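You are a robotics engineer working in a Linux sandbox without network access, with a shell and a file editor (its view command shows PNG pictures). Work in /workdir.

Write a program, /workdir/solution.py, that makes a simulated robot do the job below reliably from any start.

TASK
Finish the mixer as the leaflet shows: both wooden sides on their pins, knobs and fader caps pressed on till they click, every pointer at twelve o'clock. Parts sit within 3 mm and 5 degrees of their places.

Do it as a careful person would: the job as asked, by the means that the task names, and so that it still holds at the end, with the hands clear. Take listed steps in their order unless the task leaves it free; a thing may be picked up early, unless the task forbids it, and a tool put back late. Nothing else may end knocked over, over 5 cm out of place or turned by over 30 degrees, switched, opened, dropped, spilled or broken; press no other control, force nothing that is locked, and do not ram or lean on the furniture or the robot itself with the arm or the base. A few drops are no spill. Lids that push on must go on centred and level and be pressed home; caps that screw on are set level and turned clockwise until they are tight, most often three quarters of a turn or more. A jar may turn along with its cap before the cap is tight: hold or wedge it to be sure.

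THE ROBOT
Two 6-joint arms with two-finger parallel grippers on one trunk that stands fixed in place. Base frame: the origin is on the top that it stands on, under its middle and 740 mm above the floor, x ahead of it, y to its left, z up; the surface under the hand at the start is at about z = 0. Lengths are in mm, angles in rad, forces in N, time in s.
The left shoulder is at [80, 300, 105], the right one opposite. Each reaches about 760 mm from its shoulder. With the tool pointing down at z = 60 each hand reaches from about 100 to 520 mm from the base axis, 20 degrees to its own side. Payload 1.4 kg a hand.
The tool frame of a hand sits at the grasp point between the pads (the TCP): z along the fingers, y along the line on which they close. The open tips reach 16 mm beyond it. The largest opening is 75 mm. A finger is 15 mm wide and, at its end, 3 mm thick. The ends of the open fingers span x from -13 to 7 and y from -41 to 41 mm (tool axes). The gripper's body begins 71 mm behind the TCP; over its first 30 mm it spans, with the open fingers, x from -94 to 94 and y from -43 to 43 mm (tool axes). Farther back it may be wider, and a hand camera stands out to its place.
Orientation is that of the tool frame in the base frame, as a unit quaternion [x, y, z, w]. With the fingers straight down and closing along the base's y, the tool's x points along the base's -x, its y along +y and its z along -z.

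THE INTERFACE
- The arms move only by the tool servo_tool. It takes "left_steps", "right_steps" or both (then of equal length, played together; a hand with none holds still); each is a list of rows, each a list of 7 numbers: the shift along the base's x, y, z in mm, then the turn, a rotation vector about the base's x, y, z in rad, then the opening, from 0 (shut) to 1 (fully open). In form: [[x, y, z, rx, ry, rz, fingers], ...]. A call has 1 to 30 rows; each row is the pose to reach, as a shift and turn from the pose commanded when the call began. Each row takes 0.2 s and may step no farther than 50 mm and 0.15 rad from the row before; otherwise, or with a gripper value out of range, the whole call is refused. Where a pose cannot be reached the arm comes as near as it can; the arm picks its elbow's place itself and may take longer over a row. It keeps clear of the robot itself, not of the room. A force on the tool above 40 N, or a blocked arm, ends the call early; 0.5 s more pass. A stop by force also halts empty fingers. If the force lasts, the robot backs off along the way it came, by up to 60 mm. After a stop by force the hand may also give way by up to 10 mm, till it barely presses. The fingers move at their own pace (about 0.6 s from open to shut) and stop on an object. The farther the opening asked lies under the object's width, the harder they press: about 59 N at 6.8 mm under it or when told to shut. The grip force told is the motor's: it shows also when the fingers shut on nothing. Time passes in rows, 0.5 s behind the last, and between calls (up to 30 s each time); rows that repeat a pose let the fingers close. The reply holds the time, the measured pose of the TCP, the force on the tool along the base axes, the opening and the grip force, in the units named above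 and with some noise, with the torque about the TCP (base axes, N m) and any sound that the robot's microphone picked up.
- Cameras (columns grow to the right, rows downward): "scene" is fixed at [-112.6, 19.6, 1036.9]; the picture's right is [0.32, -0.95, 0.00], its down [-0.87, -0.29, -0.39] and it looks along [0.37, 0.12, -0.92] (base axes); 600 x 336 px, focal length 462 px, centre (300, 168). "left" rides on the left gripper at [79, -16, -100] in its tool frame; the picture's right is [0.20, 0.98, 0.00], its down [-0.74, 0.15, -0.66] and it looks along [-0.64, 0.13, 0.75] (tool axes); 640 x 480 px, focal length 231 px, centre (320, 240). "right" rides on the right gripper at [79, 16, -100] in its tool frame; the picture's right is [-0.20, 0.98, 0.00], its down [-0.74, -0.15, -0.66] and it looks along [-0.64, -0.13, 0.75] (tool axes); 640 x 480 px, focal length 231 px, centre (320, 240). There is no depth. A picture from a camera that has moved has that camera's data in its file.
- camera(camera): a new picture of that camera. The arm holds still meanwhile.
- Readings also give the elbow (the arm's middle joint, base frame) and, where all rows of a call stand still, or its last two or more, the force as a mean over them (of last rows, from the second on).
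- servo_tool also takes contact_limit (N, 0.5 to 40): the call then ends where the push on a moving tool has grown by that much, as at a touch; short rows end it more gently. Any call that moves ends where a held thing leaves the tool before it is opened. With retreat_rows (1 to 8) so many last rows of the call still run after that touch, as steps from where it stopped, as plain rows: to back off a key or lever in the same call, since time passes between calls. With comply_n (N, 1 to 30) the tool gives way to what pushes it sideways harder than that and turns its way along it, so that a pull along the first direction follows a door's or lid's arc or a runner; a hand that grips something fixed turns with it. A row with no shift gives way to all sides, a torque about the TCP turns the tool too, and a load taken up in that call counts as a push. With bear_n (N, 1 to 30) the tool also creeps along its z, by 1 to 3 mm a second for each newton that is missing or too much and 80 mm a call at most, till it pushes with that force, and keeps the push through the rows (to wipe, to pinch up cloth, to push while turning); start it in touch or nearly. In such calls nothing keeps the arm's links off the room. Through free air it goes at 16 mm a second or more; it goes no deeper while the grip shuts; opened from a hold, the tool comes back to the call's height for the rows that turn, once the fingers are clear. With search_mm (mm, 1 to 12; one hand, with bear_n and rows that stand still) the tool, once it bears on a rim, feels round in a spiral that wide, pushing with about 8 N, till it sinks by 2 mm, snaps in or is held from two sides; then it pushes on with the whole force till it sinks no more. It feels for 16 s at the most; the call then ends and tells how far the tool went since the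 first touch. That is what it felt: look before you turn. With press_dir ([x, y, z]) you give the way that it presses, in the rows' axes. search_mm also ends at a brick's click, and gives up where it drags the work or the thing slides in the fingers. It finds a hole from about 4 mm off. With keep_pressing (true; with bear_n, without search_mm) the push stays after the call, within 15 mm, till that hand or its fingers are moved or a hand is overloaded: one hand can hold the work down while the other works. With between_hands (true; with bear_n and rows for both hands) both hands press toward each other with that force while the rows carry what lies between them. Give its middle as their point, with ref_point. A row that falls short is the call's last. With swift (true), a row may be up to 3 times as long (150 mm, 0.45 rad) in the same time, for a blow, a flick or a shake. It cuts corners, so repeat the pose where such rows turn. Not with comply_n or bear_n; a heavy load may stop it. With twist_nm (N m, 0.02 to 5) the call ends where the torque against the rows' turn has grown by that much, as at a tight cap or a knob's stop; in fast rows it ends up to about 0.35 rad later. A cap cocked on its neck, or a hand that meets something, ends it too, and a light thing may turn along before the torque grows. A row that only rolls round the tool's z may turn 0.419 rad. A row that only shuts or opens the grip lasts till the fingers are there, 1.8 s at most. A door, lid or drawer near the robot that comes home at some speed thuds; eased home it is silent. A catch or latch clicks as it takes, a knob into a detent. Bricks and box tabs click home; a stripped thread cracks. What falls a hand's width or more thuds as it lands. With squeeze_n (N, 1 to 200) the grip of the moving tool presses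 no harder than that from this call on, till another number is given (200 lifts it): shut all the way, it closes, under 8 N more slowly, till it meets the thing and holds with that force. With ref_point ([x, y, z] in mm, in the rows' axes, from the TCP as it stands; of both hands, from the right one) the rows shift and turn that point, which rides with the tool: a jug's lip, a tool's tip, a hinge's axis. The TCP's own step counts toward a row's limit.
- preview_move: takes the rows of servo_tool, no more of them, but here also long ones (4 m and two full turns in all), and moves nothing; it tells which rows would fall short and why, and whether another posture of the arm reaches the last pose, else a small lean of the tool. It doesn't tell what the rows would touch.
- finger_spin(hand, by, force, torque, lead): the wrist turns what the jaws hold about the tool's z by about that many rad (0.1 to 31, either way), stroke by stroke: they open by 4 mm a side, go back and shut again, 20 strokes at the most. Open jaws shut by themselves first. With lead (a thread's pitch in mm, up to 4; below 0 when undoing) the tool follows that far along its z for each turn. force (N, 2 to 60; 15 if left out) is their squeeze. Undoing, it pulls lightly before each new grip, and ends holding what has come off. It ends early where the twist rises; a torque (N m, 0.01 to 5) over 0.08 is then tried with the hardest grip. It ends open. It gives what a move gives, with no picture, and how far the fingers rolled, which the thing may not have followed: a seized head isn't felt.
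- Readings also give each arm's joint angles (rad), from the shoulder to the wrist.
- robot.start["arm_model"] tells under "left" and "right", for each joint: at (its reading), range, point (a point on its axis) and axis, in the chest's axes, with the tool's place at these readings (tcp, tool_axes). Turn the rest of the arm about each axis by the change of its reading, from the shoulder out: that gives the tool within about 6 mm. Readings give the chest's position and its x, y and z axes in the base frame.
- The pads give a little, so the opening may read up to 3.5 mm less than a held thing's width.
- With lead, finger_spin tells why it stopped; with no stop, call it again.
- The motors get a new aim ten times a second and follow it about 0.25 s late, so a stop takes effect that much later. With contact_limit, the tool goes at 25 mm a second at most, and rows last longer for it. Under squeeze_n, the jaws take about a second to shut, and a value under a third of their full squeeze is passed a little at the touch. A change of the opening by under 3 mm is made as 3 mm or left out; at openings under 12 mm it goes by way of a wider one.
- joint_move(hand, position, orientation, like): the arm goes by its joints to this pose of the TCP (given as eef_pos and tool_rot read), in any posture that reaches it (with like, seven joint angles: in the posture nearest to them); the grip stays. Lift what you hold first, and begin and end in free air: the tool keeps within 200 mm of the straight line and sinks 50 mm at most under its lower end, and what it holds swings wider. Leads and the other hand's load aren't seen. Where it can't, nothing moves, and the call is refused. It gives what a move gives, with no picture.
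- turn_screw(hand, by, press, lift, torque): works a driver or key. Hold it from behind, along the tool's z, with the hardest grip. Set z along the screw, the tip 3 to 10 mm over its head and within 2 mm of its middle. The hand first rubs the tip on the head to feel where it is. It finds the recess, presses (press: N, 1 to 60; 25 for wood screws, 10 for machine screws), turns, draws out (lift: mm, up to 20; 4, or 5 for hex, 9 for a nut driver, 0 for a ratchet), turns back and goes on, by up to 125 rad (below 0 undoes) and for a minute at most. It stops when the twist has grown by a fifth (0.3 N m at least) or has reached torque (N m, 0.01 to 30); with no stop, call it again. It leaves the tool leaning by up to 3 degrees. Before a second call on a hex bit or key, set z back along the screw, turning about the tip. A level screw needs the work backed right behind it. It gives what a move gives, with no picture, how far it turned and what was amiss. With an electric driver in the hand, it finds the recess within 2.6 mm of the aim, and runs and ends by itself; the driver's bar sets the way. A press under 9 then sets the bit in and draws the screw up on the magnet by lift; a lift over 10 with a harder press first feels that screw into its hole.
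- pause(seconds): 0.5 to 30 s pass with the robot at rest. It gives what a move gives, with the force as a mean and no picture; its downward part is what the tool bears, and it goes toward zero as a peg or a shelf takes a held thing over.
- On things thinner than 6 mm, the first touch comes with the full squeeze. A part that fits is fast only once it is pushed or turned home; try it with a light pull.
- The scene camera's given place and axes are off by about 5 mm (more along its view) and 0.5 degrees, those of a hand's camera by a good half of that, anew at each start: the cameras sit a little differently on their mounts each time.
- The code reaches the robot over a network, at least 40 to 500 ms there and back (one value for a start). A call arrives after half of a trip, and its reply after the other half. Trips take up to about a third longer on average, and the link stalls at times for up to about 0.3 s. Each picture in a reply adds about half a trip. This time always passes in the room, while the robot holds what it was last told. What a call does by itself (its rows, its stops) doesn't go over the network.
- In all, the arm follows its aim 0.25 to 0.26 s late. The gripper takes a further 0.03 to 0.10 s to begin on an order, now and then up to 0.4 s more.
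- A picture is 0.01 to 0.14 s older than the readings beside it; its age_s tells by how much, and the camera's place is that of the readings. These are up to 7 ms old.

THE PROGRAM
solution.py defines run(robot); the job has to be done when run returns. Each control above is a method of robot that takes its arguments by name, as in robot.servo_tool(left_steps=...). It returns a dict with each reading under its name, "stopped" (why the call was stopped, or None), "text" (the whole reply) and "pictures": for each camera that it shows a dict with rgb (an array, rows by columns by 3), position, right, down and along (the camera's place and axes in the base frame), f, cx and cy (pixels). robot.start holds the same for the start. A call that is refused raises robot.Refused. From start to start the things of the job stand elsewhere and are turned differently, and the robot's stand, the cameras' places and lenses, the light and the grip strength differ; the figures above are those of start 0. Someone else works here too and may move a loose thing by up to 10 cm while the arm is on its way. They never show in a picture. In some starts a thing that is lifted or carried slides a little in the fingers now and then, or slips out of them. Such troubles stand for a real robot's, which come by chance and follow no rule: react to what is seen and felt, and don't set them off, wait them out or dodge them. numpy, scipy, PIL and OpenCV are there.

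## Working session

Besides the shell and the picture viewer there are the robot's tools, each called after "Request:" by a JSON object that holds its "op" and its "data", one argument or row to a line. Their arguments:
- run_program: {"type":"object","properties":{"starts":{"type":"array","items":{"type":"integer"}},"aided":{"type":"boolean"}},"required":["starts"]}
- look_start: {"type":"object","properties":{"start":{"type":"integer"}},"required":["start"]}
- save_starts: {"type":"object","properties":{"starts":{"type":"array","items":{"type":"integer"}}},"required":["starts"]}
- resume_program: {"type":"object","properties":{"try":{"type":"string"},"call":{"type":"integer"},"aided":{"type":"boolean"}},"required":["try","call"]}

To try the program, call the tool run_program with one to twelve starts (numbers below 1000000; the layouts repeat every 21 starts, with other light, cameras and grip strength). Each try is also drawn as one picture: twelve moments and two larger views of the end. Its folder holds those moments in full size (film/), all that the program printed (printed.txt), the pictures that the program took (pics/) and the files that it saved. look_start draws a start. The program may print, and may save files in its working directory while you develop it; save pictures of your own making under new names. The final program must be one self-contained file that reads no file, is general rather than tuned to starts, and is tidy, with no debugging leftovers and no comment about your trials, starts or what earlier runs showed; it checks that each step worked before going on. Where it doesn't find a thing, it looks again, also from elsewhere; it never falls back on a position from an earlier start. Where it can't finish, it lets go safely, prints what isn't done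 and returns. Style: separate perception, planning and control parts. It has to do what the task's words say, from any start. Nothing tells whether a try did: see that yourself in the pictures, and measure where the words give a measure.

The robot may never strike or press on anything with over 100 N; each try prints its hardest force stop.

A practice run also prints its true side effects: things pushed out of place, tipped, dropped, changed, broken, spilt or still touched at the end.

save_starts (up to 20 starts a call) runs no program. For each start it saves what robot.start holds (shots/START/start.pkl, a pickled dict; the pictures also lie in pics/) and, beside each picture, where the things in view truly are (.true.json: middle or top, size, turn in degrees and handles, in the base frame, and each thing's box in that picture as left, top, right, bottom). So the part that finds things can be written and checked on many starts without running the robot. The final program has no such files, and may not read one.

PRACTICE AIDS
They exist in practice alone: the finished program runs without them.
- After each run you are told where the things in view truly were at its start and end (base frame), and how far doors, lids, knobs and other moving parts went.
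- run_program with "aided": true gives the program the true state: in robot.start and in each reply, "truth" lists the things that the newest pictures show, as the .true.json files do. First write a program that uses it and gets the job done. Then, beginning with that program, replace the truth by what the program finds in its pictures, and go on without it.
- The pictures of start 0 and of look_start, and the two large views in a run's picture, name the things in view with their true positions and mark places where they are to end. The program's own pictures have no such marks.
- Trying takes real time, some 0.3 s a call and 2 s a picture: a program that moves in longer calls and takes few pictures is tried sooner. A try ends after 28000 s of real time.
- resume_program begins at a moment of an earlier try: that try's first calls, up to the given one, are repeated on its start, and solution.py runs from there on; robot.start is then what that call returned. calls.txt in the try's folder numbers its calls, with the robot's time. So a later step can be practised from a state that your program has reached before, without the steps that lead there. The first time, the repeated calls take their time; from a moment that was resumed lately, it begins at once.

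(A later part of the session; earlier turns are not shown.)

```bash
cd /workdir && cat src/a_geometry.py src/b_robot.py src/c_job.py
```

```text
"""Finish the mixer: both wooden sides, then the knobs, then the fader caps.

The print on the mixer's faceplate is the measuring standard. The hand cameras
calibrate the arms against it, and each part is lined up with its pin, shaft or
lever in a picture that shows both the held part and that print.

Lengths are in mm and angles in rad. A pose is a 4 x 4 matrix; most functions
take stacks of them. Sections: geometry, robot model, job model, perception,
planning, control, the job.
"""
import itertools
from contextlib import contextmanager
from dataclasses import dataclass
from functools import cached_property

import cv2
import numpy as np
from scipy import ndimage
from scipy.optimize import linear_sum_assignment
from scipy.spatial import cKDTree
from scipy.spatial.transform import Rotation

X, Y, Z = 0, 1, 2
rad = np.radians


class Fault(Exception):
    """A step did not go as planned."""


TROUBLE = (Fault, ValueError)       # the second where a picture or posture admits of no solution


# =============================================================================
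# Geometry
# =============================================================================

def shift(x=0.0, y=0.0, z=0.0):
    x, y, z = np.broadcast_arrays(x, y, z)
    pose = np.zeros(x.shape + (4, 4)) + np.eye(4)
    pose[..., X, 3], pose[..., Y, 3], pose[..., Z, 3] = x, y, z
    return pose


def turn(axis, angle):
    pose = np.zeros(np.shape(angle) + (4, 4)) + np.eye(4)
    i, j = (axis + 1) % 3, (axis + 2) % 3
    pose[..., i, i] = pose[..., j, j] = np.cos(angle)
    pose[..., j, i], pose[..., i, j] = np.sin(angle), -np.sin(angle)
    return pose


def make_pose(rotation, position):
    pose = shift(*np.moveaxis(np.asarray(position, float), -1, 0))
    pose[..., :3, :3] = rotation
    return pose


def invert(pose):
    back = np.swapaxes(pose[..., :3, :3], -1, -2)
    return make_pose(back, -(back @ pose[..., :3, 3:])[..., 0])


def apply(pose, points):
    """Points (n x 3) moved by a pose, or by each of a stack of poses."""
    return np.asarray(points) @ np.swapaxes(pose[..., :3, :3], -1, -2) + pose[..., None, :3, 3]


def from_twist(twist):
    """The pose of a rotation vector followed by a shift (six numbers)."""
    twist = np.array(twist, float)
    return make_pose(Rotation.from_rotvec(twist[..., :3]).as_matrix(), twist[..., 3:])


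def to_twist(pose):
    rotation = Rotation.from_matrix(pose[..., :3, :3]).as_rotvec()
    return np.concatenate([rotation, pose[..., :3, 3]], -1)


def wrap(angle, period=2 * np.pi):
    return (angle + period / 2) % period - period / 2


def yaw_of(pose):
    return np.arctan2(pose[..., Y, X], pose[..., X, X])


def norm(vectors):
    return np.linalg.norm(vectors, axis=-1)


def ring(radius, z, count=40):
    angles = np.arange(count) * 2 * np.pi / count
    return np.c_[radius * np.cos(angles), radius * np.sin(angles), np.full(count, z)]


def rectangle(half_x, half_y, z):
    return np.array([[half_x, half_y, z], [-half_x, half_y, z],
                     [-half_x, -half_y, z], [half_x, -half_y, z]], float)


def lattice(*axes):
    """Every combination of the given values, one per row."""
    return np.stack(np.meshgrid(*axes, indexing="ij"), -1).reshape(-1, len(axes)).astype(float)


# =============================================================================
# Robot model
# =============================================================================

SIDES = {"left": 1, "right": -1}
JOINT_LOW = np.array([-2.583, -1.536, 0.30, -1.536, -1.536, -2.059])
JOINT_HIGH = np.array([2.583, 2.059, 3.054, 1.536, 1.536, 2.059])
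SHOULDER_OUT, UPPER_ARM, FOREARM, WRIST_LINK = 20.0, 264.0, (245.0, 60.0), 74.0
DOWN = turn(Y, np.pi)
FLANGE = shift(-44.0, 0, -166.3) @ DOWN
LINK_WEIGHTS = ((1, (0, 0, 132), 14.7), (2, (122, 0, 30), 9.8), (3, (0, 0, -37), 4.4),
                (4, (0, 0, 0), 3.9), (5, (-5, 0, -70), 7.8))    # link, centre, N
JOINT_STIFFNESS = np.array([80, 80, 80, 10, 10, 10])           # N m per rad
POLE = np.array([-15.0, 0.0])
FULL_OPENING = 75.0
EMPTY_GRIP = 8.0            # fingers that shut farther than this hold no part
FINGERTIP = 16.0
FINGER_SECTIONS = ((16, -7, 3), (-10, -28, 7), (-30, -46, 16), (-52, -68, 25),
                   (-70, -94, 25))                              # z, back edge x, thickness
FINGER_FRONT = 6.0


def arm_base(side):
    return shift(60.0, 300.0 * side, 105.0)


def link_frames(q):
    """The frames of the six links and of the tool, relative to the arm's base."""
    q = np.moveaxis(np.asarray(q, float), -1, 0)
    steps = (turn(Z, q[0]), shift(SHOULDER_OUT) @ turn(Y, q[1]),
             shift(z=UPPER_ARM) @ turn(Y, q[2] - np.pi / 2),
             shift(FOREARM[0], 0, FOREARM[1]) @ turn(Y, q[3] - np.pi / 2),
             shift(z=-WRIST_LINK) @ turn(X, q[4]), turn(Z, q[5]), FLANGE)
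    return list(itertools.accumulate(steps, np.matmul))


def forward(q):
    return link_frames(q)[-1]


def inverse(tool):
    """Joint angles for a tool pose relative to the arm's base; NaN if out of reach."""
    wrist = tool @ invert(FLANGE)
    x, y, z = np.moveaxis(wrist[..., :3, 3], -1, 0)
    swing = np.arctan2(y, x)
    rest = turn(Z, -swing) @ wrist
    pitch = np.arctan2(rest[..., 0, 2], rest[..., 2, 2])
    lean = -np.arcsin(np.clip(rest[..., 1, 2], -1, 1))
    roll = np.arctan2(rest[..., 1, 0], rest[..., 1, 1])
    out = np.hypot(x, y) - SHOULDER_OUT + WRIST_LINK * np.sin(pitch)
    up = z + WRIST_LINK * np.cos(pitch)
    forearm = np.hypot(*FOREARM)
    cosine = (out ** 2 + up ** 2 - UPPER_ARM ** 2 - forearm ** 2) / (2 * UPPER_ARM * forearm)
    bend = np.arccos(np.where(abs(cosine) < 1, cosine, np.nan))
    shoulder = np.arctan2(out, up) - np.arctan2(forearm * np.sin(bend), UPPER_ARM + forearm * np.cos(bend))
    elbow = bend + np.arctan2(FOREARM[1], FOREARM[0])
    return np.stack([swing, shoulder, elbow, pitch + np.pi - shoulder - elbow, lean, roll], -1)


def joint_margin(q):
    """How far the joints are from their nearest limit; negative if out of reach."""
    return np.nan_to_num(np.minimum(q - JOINT_LOW, JOINT_HIGH - q).min(-1), nan=-1.0)


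def gravity_torques(q, weights=LINK_WEIGHTS):
    frames = link_frames(q)
    torques = np.zeros(np.shape(q))
    for link, centre, weight in weights:
        point = apply(frames[link], [centre])[..., 0, :]
        for joint, axis in enumerate((Z, Y, Y, Y, X, Z)[:link + 1]):
            arm, along = point - frames[joint][..., :3, 3], frames[joint][..., :3, axis]
            torques[..., joint] += weight * (arm[..., X] * along[..., Y] - arm[..., Y] * along[..., X]) / 1000
    return torques


def tool_attitude(heading, pitch=0.0):
    """Fingers down with the camera looking along the heading, then pitched forward."""
    return turn(Z, heading) @ turn(Y, -np.asarray(pitch)) @ DOWN


def camera_mount(side):
    axes = np.array([[0.203 * side, -0.739, -0.642], [0.979, 0.154 * side, 0.133 * side], [0, -0.656, 0.755]])
    return make_pose(Rotation.from_matrix(axes).as_matrix(), [78.5, -16.2 * side, -100.5])


def finger_corners(opening, side):
    """Corners of one finger in the tool frame, four for each cross-section."""
    return np.array([[(x, side * (opening / 2 + t), z) for x in (back, FINGER_FRONT) for t in (0, thick)]
                     for z, back, thick in FINGER_SECTIONS], float)


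def hand_points(opening, side):
    """Points on the hand's surface in the tool frame, for collision checks."""
    points = []
    for finger in SIDES.values():
        corners = finger_corners(opening, finger)
        corners = np.concatenate([corners, (corners[:, 1:2] + corners[:, 3:]) / 2], 1)
        points += [np.linspace(a, b, 4, endpoint=False).reshape(-1, 3) for a, b in zip(corners, corners[1:])]
    half = max(43.0, opening / 2 + 25)
    points.append(lattice(np.linspace(-94, 6, 6), np.linspace(-half, half, 5), [-71]))
    points.append(lattice([-94, -44, 6], [-half, half], [-101]))
    points.append(lattice([66, 100], np.array([-15, 15]) - 16 * side, [-95, -128]))
    points += [ring(32, z, 8) + [-44, 0, 0] for z in (-135, -170)]
    return np.vstack(points)


def wrist_points(q):
    """Points around the wrist motors and under the forearm, relative to the arm's base."""
    frames = link_frames(q)
    return np.concatenate([apply(frames[3], lattice([-40, 72], [-35, 35], [-100, -35, 30])),
                           apply(frames[2], lattice([90, 150, 210], [-35, 35], [25]))], -2)


def body_clearance(points):
    """For each set of points, the rough gap to the zones that the robot keeps free around its bases and pole."""
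    gaps = [norm(points[..., :2] - POLE) - 45]
    for side in SIDES.values():
        local = abs(points - arm_base(side)[:3, 3] * [1, 1, 0])
        gaps.append(norm(np.maximum(local - [7, 77, 40], 0)) - 37)
        gaps.append(np.hypot(norm(local[..., :2]), np.maximum(local[..., Z] - 130, 0)) - 59)
    return np.min(gaps, (0, -1))


def pole_clearance(side, q):
    """For each posture, how much nearer the robot lets forearm and wrist come to its pole."""
    spine = apply(arm_base(side) @ link_frames(q)[2], np.linspace(0, [FOREARM[0], 0, FOREARM[1]], 7))
    return norm(spine[..., :2] - POLE).min(-1) - 108


class Calibration:
    """Kalman filter for where the arms and the mixer truly are.

    For each arm the state holds the pose of its base, joint offsets, joint sag
    under gravity and the pose of the camera on its mount. The mixer's x, y and
    yaw come last.
    """

    ARM_SPREAD = np.r_[[0.02] * 3, [5.0] * 3, 0.02, 0.02, 0.02, 0.03, 0.04, 0.03,
                       0, 0.0015, 0.002, 0.005, 0.015, 0, [0.006] * 3, 2.0, 2.0, 3.5]
    SIZE = len(ARM_SPREAD)
    JOINT_NOISE = np.array([1.5, 1.0, 1.0, 1.2, 1.2, 1.2]) * 1e-3

    def __init__(self):
        self.state = np.zeros(2 * self.SIZE + 3)
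        self.covariance = np.diag(np.r_[self.ARM_SPREAD, self.ARM_SPREAD, 0, 0, 0] ** 2)

    def _first(self, side):
        return 0 if side > 0 else self.SIZE

    def _arm(self, side, state=None):
        state = self.state if state is None else state
        return np.split(state[..., self._first(side):self._first(side) + self.SIZE], 4, -1)

    def base(self, side):
        return arm_base(side) @ from_twist(self._arm(side)[0])

    def tool(self, side, q, state=None):
        """The true tool pose at these joint readings."""
        base, offsets, sag, _ = self._arm(side, state)
        return arm_base(side) @ from_twist(base) @ forward(q + offsets + sag * gravity_torques(q))

    def eye(self, side, state=None):
        """The camera's pose in the tool frame."""
        return camera_mount(side) @ from_twist(self._arm(side, state)[3])

    def camera(self, side, q, state=None):
        return self.tool(side, q, state) @ self.eye(side, state)

    def face(self, state=None):
        """The pose of the mixer's faceplate."""
        x, y, yaw = np.moveaxis((self.state if state is None else state)[..., -3:], -1, 0)
        return shift(x, y, FACE_HEIGHT) @ turn(Z, yaw)

    def joints(self, side, tool):
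        """The joint readings at which the tool truly has this pose."""
        _, offsets, sag, _ = self._arm(side)
        unsagged = inverse(invert(self.base(side)) @ tool) - offsets
        return unsagged - sag * gravity_torques(unsagged - sag * gravity_torques(unsagged))

    def set_mixer(self, pose):
        """Forget where the mixer was, and start from this rough pose."""
        self.state[-3:] = pose[X, 3], pose[Y, 3], yaw_of(pose)
        self.covariance[-3:] = self.covariance[:, -3:] = 0
        self.covariance[-3:, -3:] = np.diag([30.0, 30.0, 0.2]) ** 2

    def _correct(self, side, errors_of, noise):
        """One iterated Kalman step on a measurement's errors, given as a function of states.

        Returns the new state and covariance, and what was unexpected: as it is, and weighted.
        """
        state, step = self.state, 1e-5
        for _ in range(3):
            errors = errors_of(np.vstack([state, state + step * np.eye(len(state))]))
            slope = (errors[1:] - errors[0]).T / step
            by_joint = slope[:, self._first(side) + 6:self._first(side) + 12] * self.JOINT_NOISE
            spread = slope @ self.covariance @ slope.T + by_joint @ by_joint.T + noise
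            surprise = errors[0] + slope @ (self.state - state)
            weighted, gain = np.linalg.solve(spread, surprise), self.covariance @ slope.T
            state = self.state - gain @ weighted
        return state, self.covariance - gain @ np.linalg.solve(spread, gain.T), surprise, weighted

    def note_face(self, side, q, seen, seen_covariance):
        """Take in the faceplate's pose as a camera saw it; returns that pose, refined. It may have been moved."""
        def errors_of(states):
            return to_twist(invert(self.camera(side, q, states)) @ self.face(states) @ invert(seen))

        self.covariance[-3:, -3:] += np.diag([0.15, 0.15, 0.0005]) ** 2
        offset = invert(self.face()) @ self.camera(side, q) @ seen
        *_, surprise, weighted = self._correct(side, errors_of, seen_covariance)
        if surprise @ weighted > 60 and (norm(offset[:2, 3]) > 6 or abs(yaw_of(offset)) > rad(2.5)):
            log("  mixer moved", tw(offset), round(surprise @ weighted))  #DBG
            self.set_mixer(self.face() @ offset)
        self.state, self.covariance, _, weighted = self._correct(side, errors_of, seen_covariance)
        return from_twist(seen_covariance @ weighted) @ seen

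    def note_touch(self, side, q, point, height, spread):
        """Take in that a point of the tool frame rests on something at this height."""
        def errors_of(states):
            return apply(self.tool(side, q, states), [point])[..., Z] - height

        self.state, self.covariance, *_ = self._correct(side, errors_of, spread ** 2)


# =============================================================================
# Job model. The faceplate frame has x to the right, y toward twelve o'clock
# and z up. A part's frame lies in the middle of its underside; a knob's pointer
# and the long edges of caps and sides run along y.
# =============================================================================

FACE_HEIGHT = 48.0
FACE_HALF = (105.0, 95.0)
PLATE_HALF = (122.5, 95.0)
DARK_FACE = lattice([-101, 101], [-76, 91], [0])   # the faceplate without its rim and its light labels
CONTROLS_HALF = np.array([92.0, 80.0, 31.0])       # a box from the table up that holds all shafts and levers
CHANNELS = (-82.0, -42.0, -2.0, 38.0, 80.0)
KNOB_ROWS = {"red": [(x, 68.0) for x in CHANNELS[:4]], "blue": [(x, 26.0) for x in CHANNELS[:4]],
             "yellow": [(CHANNELS[4], 47.0)]}
FADER_TRAVEL = (-76.0, -10.0)
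TICK_PITCH = 7.5
BLADE_HALF = 4.0


def printed_marks():
    """Centres of the ticks beside the faders and of the dots around the shafts."""
    marks = [(x + side * 10.5, -73 + TICK_PITCH * k) for x in CHANNELS for side in (-1, 1) for k in range(9)]
    for colour, shafts in KNOB_ROWS.items():
        radius = 16.5 if colour == "yellow" else 13.5
        marks += [(x + radius * np.sin(a), y + radius * np.cos(a))
                  for x, y in shafts for a in rad(27) * np.arange(-5, 6)]
    return np.c_[marks, np.zeros(len(marks))]


MARKS = printed_marks()


@dataclass(eq=False)
class Kind:
    """A sort of part. Its places are on the faceplate; a cap's y is where its lever is found."""
    colour: str
    form: str
    corners: np.ndarray
    places: list
    entry: float        # height of its underside over the faceplate when it meets its pin, shaft or lever
    seat: float         # the same when it is home

    def __post_init__(self):
        self.name, self.upright = f"{self.colour} {self.form}", self
        self.half = abs(self.corners).max(0) * [1, 1, 0.5]
        self.height = 2 * self.half[Z]
        self.period = 2 * np.pi if self.form == "knob" else np.pi
        self.marked = self.form in ("knob", "cap")      # with a pointer or a line on top


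def knob(colour, radius):
    corners = np.vstack([ring(radius + 0.1, 0), ring(radius - 0.8, 17.2), ring(radius - 1.6, 18)])
    return Kind(colour, "knob", corners, KNOB_ROWS[colour], 12.5, 1.5)


def cap(colour, channels):
    corners = np.vstack([rectangle(7, 12, 0), rectangle(6.5, 11.5, 13.4), rectangle(5.9, 10.9, 14)])
    return Kind(colour, "cap", corners, [(x, np.mean(FADER_TRAVEL)) for x in channels], 10.0, 1.5)


def fallen(kind):
    """The shapes that a knob or cap has after a fall. Quarter turns about y, that raise its +x end, right it."""
    on_side = turn(Y, np.pi / 2)
    shapes = []
    for attitude in on_side, on_side @ (on_side if kind.form == "knob" else turn(Z, np.pi / 2)):
        corners = apply(attitude, kind.corners - [0, 0, kind.half[Z]])
        shapes.append(Kind(kind.colour, "fallen", corners - [0, 0, corners[:, Z].min()], [], 0.0, 0.0))
        shapes[-1].upright = kind
    return shapes


SIDE_PANEL = Kind("walnut", "side", np.vstack([rectangle(8, 95, 0), rectangle(8, 95, 52.5), rectangle(6.5, 93.5, 54)]),
                  [(-114.0, 0.0), (114.0, 0.0)], -20.0, -42.5)
STEPS = (SIDE_PANEL, knob("red", 8.5), knob("blue", 8.5), knob("yellow", 11.5),
         cap("white", CHANNELS[:4]), cap("green", CHANNELS[4:]))
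FALLEN = {kind: fallen(kind) if kind.marked else [] for kind in STEPS}
BARE_CONTROL = Kind("steel", "control", np.vstack([rectangle(4.5, 4.5, 0), rectangle(4.5, 4.5, 13)]), [], 0.0, 0.0)
```

```bash
cd /workdir && sed -n 1,380p src/d_percep.py
```

```text
# =============================================================================
# Perception
# =============================================================================

class View:
    """One picture of a hand camera, with the arm's state when it was taken."""

    def __init__(self, picture, side, q, opening, calibration):
        self.rgb, self.focal = picture["rgb"], picture["f"]
        self.centre = np.array([picture["cx"], picture["cy"]], float)
        self.size = np.array(self.rgb.shape[1::-1])
        self.side, self.q, self.opening = side, q, opening
        self.locate(calibration)

    def locate(self, calibration):
        self.pose, self.eye = calibration.camera(self.side, self.q), calibration.eye(self.side)

    @property
    def tool(self):
        return self.pose @ invert(self.eye)

    def project(self, points):
        """Where points of the base frame show."""
        points = (points - self.pose[:3, 3]) @ self.pose[:3, :3]
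        return points[..., :2] / np.maximum(points[..., 2:], 1.0) * self.focal + self.centre

    def contains(self, pixels, margin=0):
        return ((pixels > margin) & (pixels < self.size - margin)).all(-1)

    def shows(self, pixels):
        """Which of these pixels lie in the picture and beside the hand."""
        shown = self.contains(pixels, 6)
        shown[shown] = ~self.hand_mask[tuple(pixels[shown].astype(int).T[::-1])]
        return shown

    def on_level(self, pixels, z):
        """Where the rays through these pixels meet a horizontal plane."""
        rays = np.c_[(pixels - self.centre) / self.focal, np.ones(len(pixels))] @ self.pose[:3, :3].T
        return self.pose[:3, 3] + rays * ((z - self.pose[Z, 3]) / np.minimum(rays[:, 2:], -1e-3))

    def silhouette(self, points):
        return cv2.convexHull(np.clip(self.project(points), -3000, 3000).astype(np.float32))[:, 0]

    def mask(self, bodies, margin):
        """The pixels within a margin of convex bodies, each given by its corners."""
        mask = np.zeros(self.rgb.shape[:2], np.uint8)
        for corners in bodies:
            cv2.fillConvexPoly(mask, self.silhouette(corners).astype(np.int32), 1)
        return cv2.dilate(mask, np.ones((2 * margin + 1,) * 2, np.uint8)) > 0

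    @cached_property
    def hand_mask(self):
        bodies = [lattice([-70, 8], [-46, 46], [-68, -101]), lattice([-70, 0], [-32, 32], [-101, -125])]
        for finger in SIDES.values():
            corners = finger_corners(self.opening, finger)
            bodies += [np.vstack(pair) for pair in zip(corners, corners[1:])]
        return self.mask([apply(self.tool, body) for body in bodies], 4)


def in_view(eye, tools, points, farthest):
    """For each tool pose and point, whether the hand's camera would see it well and past the fingers."""
    rays = apply(invert(tools), points) - eye[:3, 3]
    directions = rays @ eye[:3, :3]
    framed = (abs(directions[..., :2]) < directions[..., 2:] * [1.3, 0.98]).all(-1)
    at_fingers = eye[:3, 3] + rays * (eye[X, 3] - FINGER_FRONT) / np.maximum(-rays[..., :1], 1e-3)
    hidden = (at_fingers[..., Z] < 30) & (abs(at_fingers[..., Y]) < 14 + 0.45 * abs(FINGERTIP - at_fingers[..., Z]))
    return framed & ~hidden & (norm(rays) < farthest)


def sample(image, pixels):
    """The image's values at a two-dimensional array of pixel positions."""
    pixels = (pixels - 0.5).astype(np.float32)
    return cv2.remap(image, pixels[..., 0], pixels[..., 1], cv2.INTER_CUBIC, borderMode=cv2.BORDER_REPLICATE)


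# ---- The faceplate ----------------------------------------------------------

def bright_spots(view):
    """Centres of small bright marks, as directions in the camera frame."""
    grey = view.rgb.astype(np.float32).mean(2)
    ground = cv2.medianBlur(grey.astype(np.uint8), 11).astype(np.float32)
    rise = np.clip(grey - ground, 0, None)
    count, labels, stats, _ = cv2.connectedComponentsWithStats((rise > np.maximum(10, 0.2 * ground)).astype(np.uint8))
    grown = np.where(labels > 0, labels, cv2.dilate(labels.astype(np.float32), np.ones((3, 3))).astype(int)).ravel()
    rows, columns = np.indices(grey.shape) + 0.5
    mass = np.bincount(grown, rise.ravel(), count) + 1e-9
    centres = np.stack([np.bincount(grown, (rise * c).ravel(), count) / mass for c in (columns, rows)], 1)
    whole = (stats[:, :2] > 0).all(1) & (stats[:, :2] + stats[:, 2:4] < view.size).all(1)
    return (centres[whole & (stats[:, 4] <= 110)] - view.centre) / view.focal


@dataclass
class FaceFix:
    """The faceplate's pose in a camera's frame. The score counts the marks that fit."""
    pose: np.ndarray
    covariance: np.ndarray = None
    score: float = 0.0


def lock_on_marks(pose, spots, focal):
    """Refine the faceplate's pose by pairing its marks with the nearest bright spots."""
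    for reach in (3, 3, 3, 2.5, 2, 1.5, 1, 0.5, 0.5):
        points = apply(pose, MARKS)
        depth = np.maximum(points[:, Z], 1.0)
        expected = points[:, :2] / depth[:, None]
        distance, nearest = spots.query(expected)
        limit = np.maximum(reach / depth, 0.7 / focal)
        paired = (distance < limit) & (depth > 30)
        if paired.sum() < 10:
            return FaceFix(pose)
        (x, y), near, zero = expected[paired].T, 1 / depth[paired], np.zeros(paired.sum())
        weight = np.tile(1 / np.hypot(1, 3 * distance[paired] / limit[paired]), 2)
        slope = np.r_[np.c_[-x * y, 1 + x * x, -y, near, zero, -x * near],
                      np.c_[-1 - y * y, x * y, x, zero, near, -y * near]] * weight[:, None]
        error = (spots.data[nearest[paired]] - expected[paired]).T.ravel() * weight
        information = slope.T @ slope + 1e-12 * np.eye(6)
        pose = from_twist(np.linalg.solve(information, slope.T @ error)) @ pose
    score = np.exp(-(distance[paired] * focal / 0.4) ** 2).sum()
    return FaceFix(pose, np.linalg.inv(information) * (0.4 / focal) ** 2, score)


def better_fix(fix, rival):
    """The first fix, unless the rival is clearly better."""
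    return rival if rival.score > 1.1 * fix.score + 3 else fix


def track_face(view, face):
    """The faceplate's pose, given that it is within a few mm of where it is expected.

    The faders' ticks also fit when they are one place off, so those poses get their chance.
    """
    spots = cKDTree(bright_spots(view))
    fix = lock_on_marks(invert(view.pose) @ face, spots, view.focal)
    rivals = [lock_on_marks(fix.pose @ shift(y=step), spots, view.focal) for step in (-TICK_PITCH, TICK_PITCH)]
    return better_fix(fix, max(rivals, key=lambda rival: rival.score))


def search_face(view, face, reach, yaws, tilts):
    """The faceplate's pose, by a vote over shifts, turns and camera tilts about the expected one."""
    spots = cKDTree(bright_spots(view))
    pixels = spots.data * view.focal + view.centre
    expected_camera, guesses = view.pose, []
    for about_x, about_y in itertools.product(tilts, tilts):
        view.pose = expected_camera @ from_twist([about_x, about_y, 0, 0, 0, 0])
        found = view.on_level(pixels, FACE_HEIGHT)[:, :2] - face[:2, 3]
        found = found[norm(found) < reach + 130]
        for yaw in yaw_of(face) + yaws:
            cells = ((found[:, None] - apply(turn(Z, yaw), MARKS)[:, :2]).reshape(-1, 2) + reach) / 2
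            cells = cells[((cells >= 0) & (cells < reach)).all(1)].astype(int)
            votes = np.bincount(cells @ [reach, 1], minlength=reach ** 2).reshape(reach, reach).astype(np.float32)
            votes = cv2.GaussianBlur(votes, (0, 0), 0.7) - cv2.GaussianBlur(votes, (0, 0), 3)
            for _ in range(2):
                i, j = np.unravel_index(votes.argmax(), votes.shape)
                place = face[:3, 3] + [2 * i + 1 - reach, 2 * j + 1 - reach, 0]
                guesses.append((votes[i, j], invert(view.pose) @ shift(*place) @ turn(Z, yaw)))
                votes[max(i - 2, 0):i + 3, max(j - 2, 0):j + 3] = 0
    view.pose = expected_camera
    guesses.sort(key=lambda guess: -guess[0])
    return max((lock_on_marks(pose, spots, view.focal) for _, pose in guesses[:30]), key=lambda fix: fix.score)


def find_mixer(views):
    """The faceplate's rough pose, from wherever small bright marks crowd together; or None."""
    crowds = []
    for view in views:
        places = view.on_level(bright_spots(view) * view.focal + view.centre, FACE_HEIGHT)
        places = places[norm(places - view.pose[:3, 3]) < 520]
        if len(places):
            crowd = max(norm(places[:, None] - places) < 110, key=np.sum)
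            crowds.append((crowd.sum(), view, places[crowd].mean(0)))
    best_score, best_pose = 40.0, None
    for _, view, middle in sorted(crowds, key=lambda crowd: -crowd[0]):
        fix = search_face(view, shift(*middle), 100, rad(np.arange(0, 360, 3)), rad([-3, 0, 3]))
        if fix.score > best_score:
            best_score, best_pose = fix.score, view.pose @ fix.pose
        if best_score > 90:
            break
    return best_pose


def lever_evidence(view, face, channel, ys):
    """For each y, how clearly both ends of a light blade show on this fader's dark slot."""
    camera, step = apply(invert(face), view.pose[None, :3, 3])[0], ys[1] - ys[0]
    pixels = view.project(apply(face, lattice([channel], ys, [1.0])))
    light = np.log(sample(view.rgb.astype(np.float32).mean(2), pixels[None])[0].clip(0) + 15)
    usable = view.shows(pixels) & (ys > ys[0] + 1.5) & (ys < ys[-1] - 1.5)
    rise = ndimage.gaussian_filter1d(light, 0.7 / step, order=1) / step * usable
    overhang = (ys - camera[Y]) * min(1 / abs(channel - camera[X]), 8.5 / camera[Z])
    ends = [-end * np.interp(ys + end * (BLADE_HALF + np.maximum(end * overhang, 0)), ys, rise) for end in (-1, 1)]
    return np.minimum(*ends).clip(0) * np.exp(-abs(overhang) / 3) * norm(np.gradient(pixels, axis=0))


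def find_lever(sightings, channel):
    """The y of a fader's lever, from views with the faceplate's pose in each."""
    ys = np.arange(*FADER_TRAVEL, 0.1)
    return ys[sum(lever_evidence(view, face, channel, ys) for view, face in sightings).argmax()]


# ---- Loose parts ------------------------------------------------------------

HUES = {"red": (-30, 20, 0.45), "yellow": (-105, -68, 0.5),
        "green": (-168, -120, 0.4), "blue": (105, 152, 0.33)}       # from, to (degrees), least depth
SURE = 1.1      # the trust from which a sighted part is taken for real


@dataclass(eq=False)
class Part:
    """A part on the table. Support grows with each sighting; doubt is less for a near and full view."""
    kind: Kind
    pose: np.ndarray
    support: float
    doubt: float
    misses: int = 0     # how often it was singled out and came to nothing

    @property
    def on_mixer(self):
        return self.pose[Z, 3] > FACE_HEIGHT / 2

    @property
    def trust(self):
        return self.support / 3 ** self.misses

    def overlaps(self, other):
        offset = abs((invert(self.pose) @ other.pose)[:2, 3])
        return other.kind.upright is self.kind.upright and (offset < ((25, 130) if self.kind is SIDE_PANEL else 20)).all()


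def table_tint(views):
    """The colour that the grey table has in these views of one camera."""
    colours = []
    for view in views:
        pixels = lattice(np.arange(10, view.size[0], 12), np.arange(10, 0.4 * view.size[1], 12))
        places = view.on_level(pixels, 0)
        columns, rows = pixels[(places[:, X] > 0) & (norm(places - view.pose[:3, 3]) < 500)].astype(int).T
        colours.append(view.rgb[rows, columns])
    return np.median(np.vstack(colours), 0)


def log_colours(view, tint):
    return np.log(cv2.GaussianBlur(view.rgb * (1 / tint).astype(np.float32), (0, 0), 0.8) + 0.07)


def colour_masks(view, tint):
    """For each colour, pairs of masks: pixels that clearly have it, and those that may."""
    logs = log_colours(view, tint)
    redness, blueness = logs[..., 0] - logs[..., 1], logs[..., 2] - logs[..., 1]
    hue, depth = np.degrees(np.arctan2(blueness, redness)), np.hypot(redness, blueness)
    masks = {colour: [((hue > low) & (hue < high) & (depth > least),) * 2]
             for colour, (low, high, least) in HUES.items()}
    light = cv2.morphologyEx(logs.mean(2), cv2.MORPH_CLOSE, np.ones((3, 3), np.uint8))
    levels = [(light > level) & (depth < 0.3) for level in np.arange(-0.3, 1.1, 0.11)]
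    masks["white"] = list(zip(levels[1:], levels))
    wood = (redness + 0.45 * blueness > 0.08) & (redness > 0.12) & (redness < 0.5) & (blueness < 0) & (light > -1.2)
    masks["walnut"] = [(wood, wood)]
    return masks


def fill_of(hull, layers):
    """The area within a convex outline, and each layer's count of pixels there."""
    low = np.maximum(hull.min(0).astype(int), 0)
    high = np.maximum(hull.max(0).astype(int) + 1, 0)
    window = layers[low[1]:high[1], low[0]:high[0]]
    if not window.size:
        return np.zeros(layers.shape[2])
    inside = cv2.fillConvexPoly(np.zeros(window.shape[:2], np.uint8), np.int32((hull - low - 0.5) * 8), 1, shift=3)
    return window[inside > 0].sum(0)


def match_silhouette(view, kind, pose, layers):
    """Slide and turn a standing part until it covers the colour best. Returns its pose and the match."""
    core = kind.corners[kind.corners[:, Z] > 0] if kind.colour == "white" else kind.corners
    halo = kind.corners + [5, 60 if kind is SIDE_PANEL else 5, 5] * np.sign(kind.corners - [0, 0, kind.half[Z]])
    least_shown = 0.25 if kind is SIDE_PANEL else 0.75

    def match(pose):
        hull = view.silhouette(apply(pose, core))
        clear, _, seen = fill_of(hull, layers)
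        around = fill_of(view.silhouette(apply(pose, halo)), layers)[1]
        around -= fill_of(view.silhouette(apply(pose, kind.corners)), layers)[1]
        return clear / (max(seen, least_shown * cv2.contourArea(hull), 1) + around)

    best, lever = match(pose), kind.half[Y]
    for step in (32, 16, 8, 4, 2, 1) if kind.form == "side" else (2, 1):
        moves = [shift(x=step), shift(y=step)] + [turn(Z, step / lever)] * (kind.form != "knob")
        moves += [invert(move) for move in moves]
        for _ in range(4):
            score, moved = max(((match(pose @ move), pose @ move) for move in moves), key=lambda pair: pair[0])
            if score <= best:
                break
            best, pose = score, moved
    return pose, best


def find_parts(view, tint, kinds, blind, level=0.0):
    """The parts on a level that a view shows outside its blind pixels. Only a nearer look tells if one has fallen."""
    found, masks = [], colour_masks(view, tint)
    for kind in kinds:
        height = level + kind.height * (0.85 if kind.colour == "white" else 0.5)
        for clear, maybe in masks[kind.colour]:
            layers = np.dstack([clear & ~blind, maybe & ~blind, ~blind])
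            _, labels, stats, centres = cv2.connectedComponentsWithStats(layers[..., 0].astype(np.uint8))
            places = view.on_level(centres + 0.5, height)
            distances = norm(places - view.pose[:3, 3])
            depths = (places - view.pose[:3, 3]) @ view.pose[:3, Z]
            sizes = stats[:, 4] * (depths / view.focal) ** 2 * depths / distances / (4 * kind.half[X] * kind.half[Y])
            for i in np.flatnonzero((stats[:, 4] > 20) & (sizes > 0.25) & (sizes < 4.5) & (places[:, X] > -45)
                                    & (places[:, X] < 700) & (distances < 700)):
                spread = np.cov(view.on_level(np.argwhere(labels == i)[:, ::-1] + 0.5, height)[:, :2].T)
                across = np.linalg.eigh(spread)[1][:, 0]
                start = shift(*places[i, :2], level) @ turn(Z, np.arctan2(across[Y], across[X]))
                pose, match = match_silhouette(view, kind, start, layers)
                if match > (0.72 if kind is SIDE_PANEL else 0.62):
                    pose = pose @ turn(Z, pointer_turn(view, kind, pose)) if kind.form == "knob" else pose
                    hull = view.silhouette(apply(pose, kind.corners))
                    hidden = max(1 - fill_of(hull, layers)[2] / cv2.contourArea(hull), 0)
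                    found.append(Part(kind.upright, pose, match, distances[i] * (1 + 2 * hidden) / match))
    found.sort(key=lambda part: -part.support)
    return [part for i, part in enumerate(found) if not any(map(part.overlaps, found[:i]))]


def stands_out(view, part):
    """Whether a sighted part is much lighter than what is around it."""
    grey, body = view.rgb.mean(2), [apply(part.pose, part.kind.corners)]
    inside = view.mask(body, 0)
    return np.median(grey[inside]) > 1.35 * np.median(grey[view.mask(body, 8) & ~inside])


# ---- The exact pose of one part ---------------------------------------------

FAINT_EDGE, CLEAR_EDGE = 3.3, 11.0      # in grey levels a pixel
SIDE_TOP = rectangle(7.5, 94.5, 53.5)


def ink(view, kind):
    """An image in which the part's pointer or line is bright."""
    rgb = view.rgb.astype(np.float32)
    return rgb.min(2) if kind.colour in ("red", "blue") else -rgb.max(2)


def marking(kind):
    """Points along a knob's pointer or a cap's line, and the direction across it."""
    if kind.form == "knob":
        return lattice([0], np.linspace(1, kind.half[Y] - 2.4, 8), [kind.height + 0.08]), np.array([1.0, 0, 0])
    return lattice(np.linspace(-4, 4, 8), [0], [kind.height]), np.array([0, 1.0, 0])


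def pointer_turn(view, kind, pose):
    """How far a knob's pointer is turned from the pose's y axis, roughly."""
    angles = rad(np.arange(-180, 180, 4))
    rays = apply(pose @ turn(Z, angles), marking(kind)[0][1:-1])
    strength = sample(ink(view, kind), view.project(rays)).mean(1)
    return angles[ndimage.gaussian_filter1d(strength, 2, mode="wrap").argmax()]


def contour(view, corners, pose):
    """Points of a convex body on its silhouette, and the outward direction in the picture at each."""
    pixels = view.project(apply(pose, corners))
    first = cv2.convexHull(pixels.astype(np.float32), returnPoints=False)[:, 0]
    second = np.roll(first, -1)
    along = pixels[second] - pixels[first]
    ends = np.r_[0, np.cumsum(norm(along))]
    steps = np.arange(0.75, ends[-1], max(1.5, ends[-1] / 600))
    edge = np.searchsorted(ends, steps) - 1
    share = ((steps - ends[edge]) / norm(along)[edge])[:, None]
    normals = along[edge, ::-1] * [1, -1] / norm(along)[edge, None]
    normals *= np.sign(((pixels[first[edge]] - pixels.mean(0)) * normals).sum(1))[:, None]
    return corners[first[edge]] * (1 - share) + corners[second[edge]] * share, normals


def outline(view, kind, pose):
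    """A part's contour; for a side, that of its top face too."""
    bodies = [kind.corners] + [SIDE_TOP] * (kind is SIDE_PANEL)
    return map(np.vstack, zip(*(contour(view, corners, pose) for corners in bodies)))


def edge_offsets(image, pixels, normals, reach, span):
    """How far along each normal the strongest nearby edge lies, and its strength, over a span of neighbours."""
    offsets = np.arange(-reach - 1, reach + 1.01, 0.5)
```

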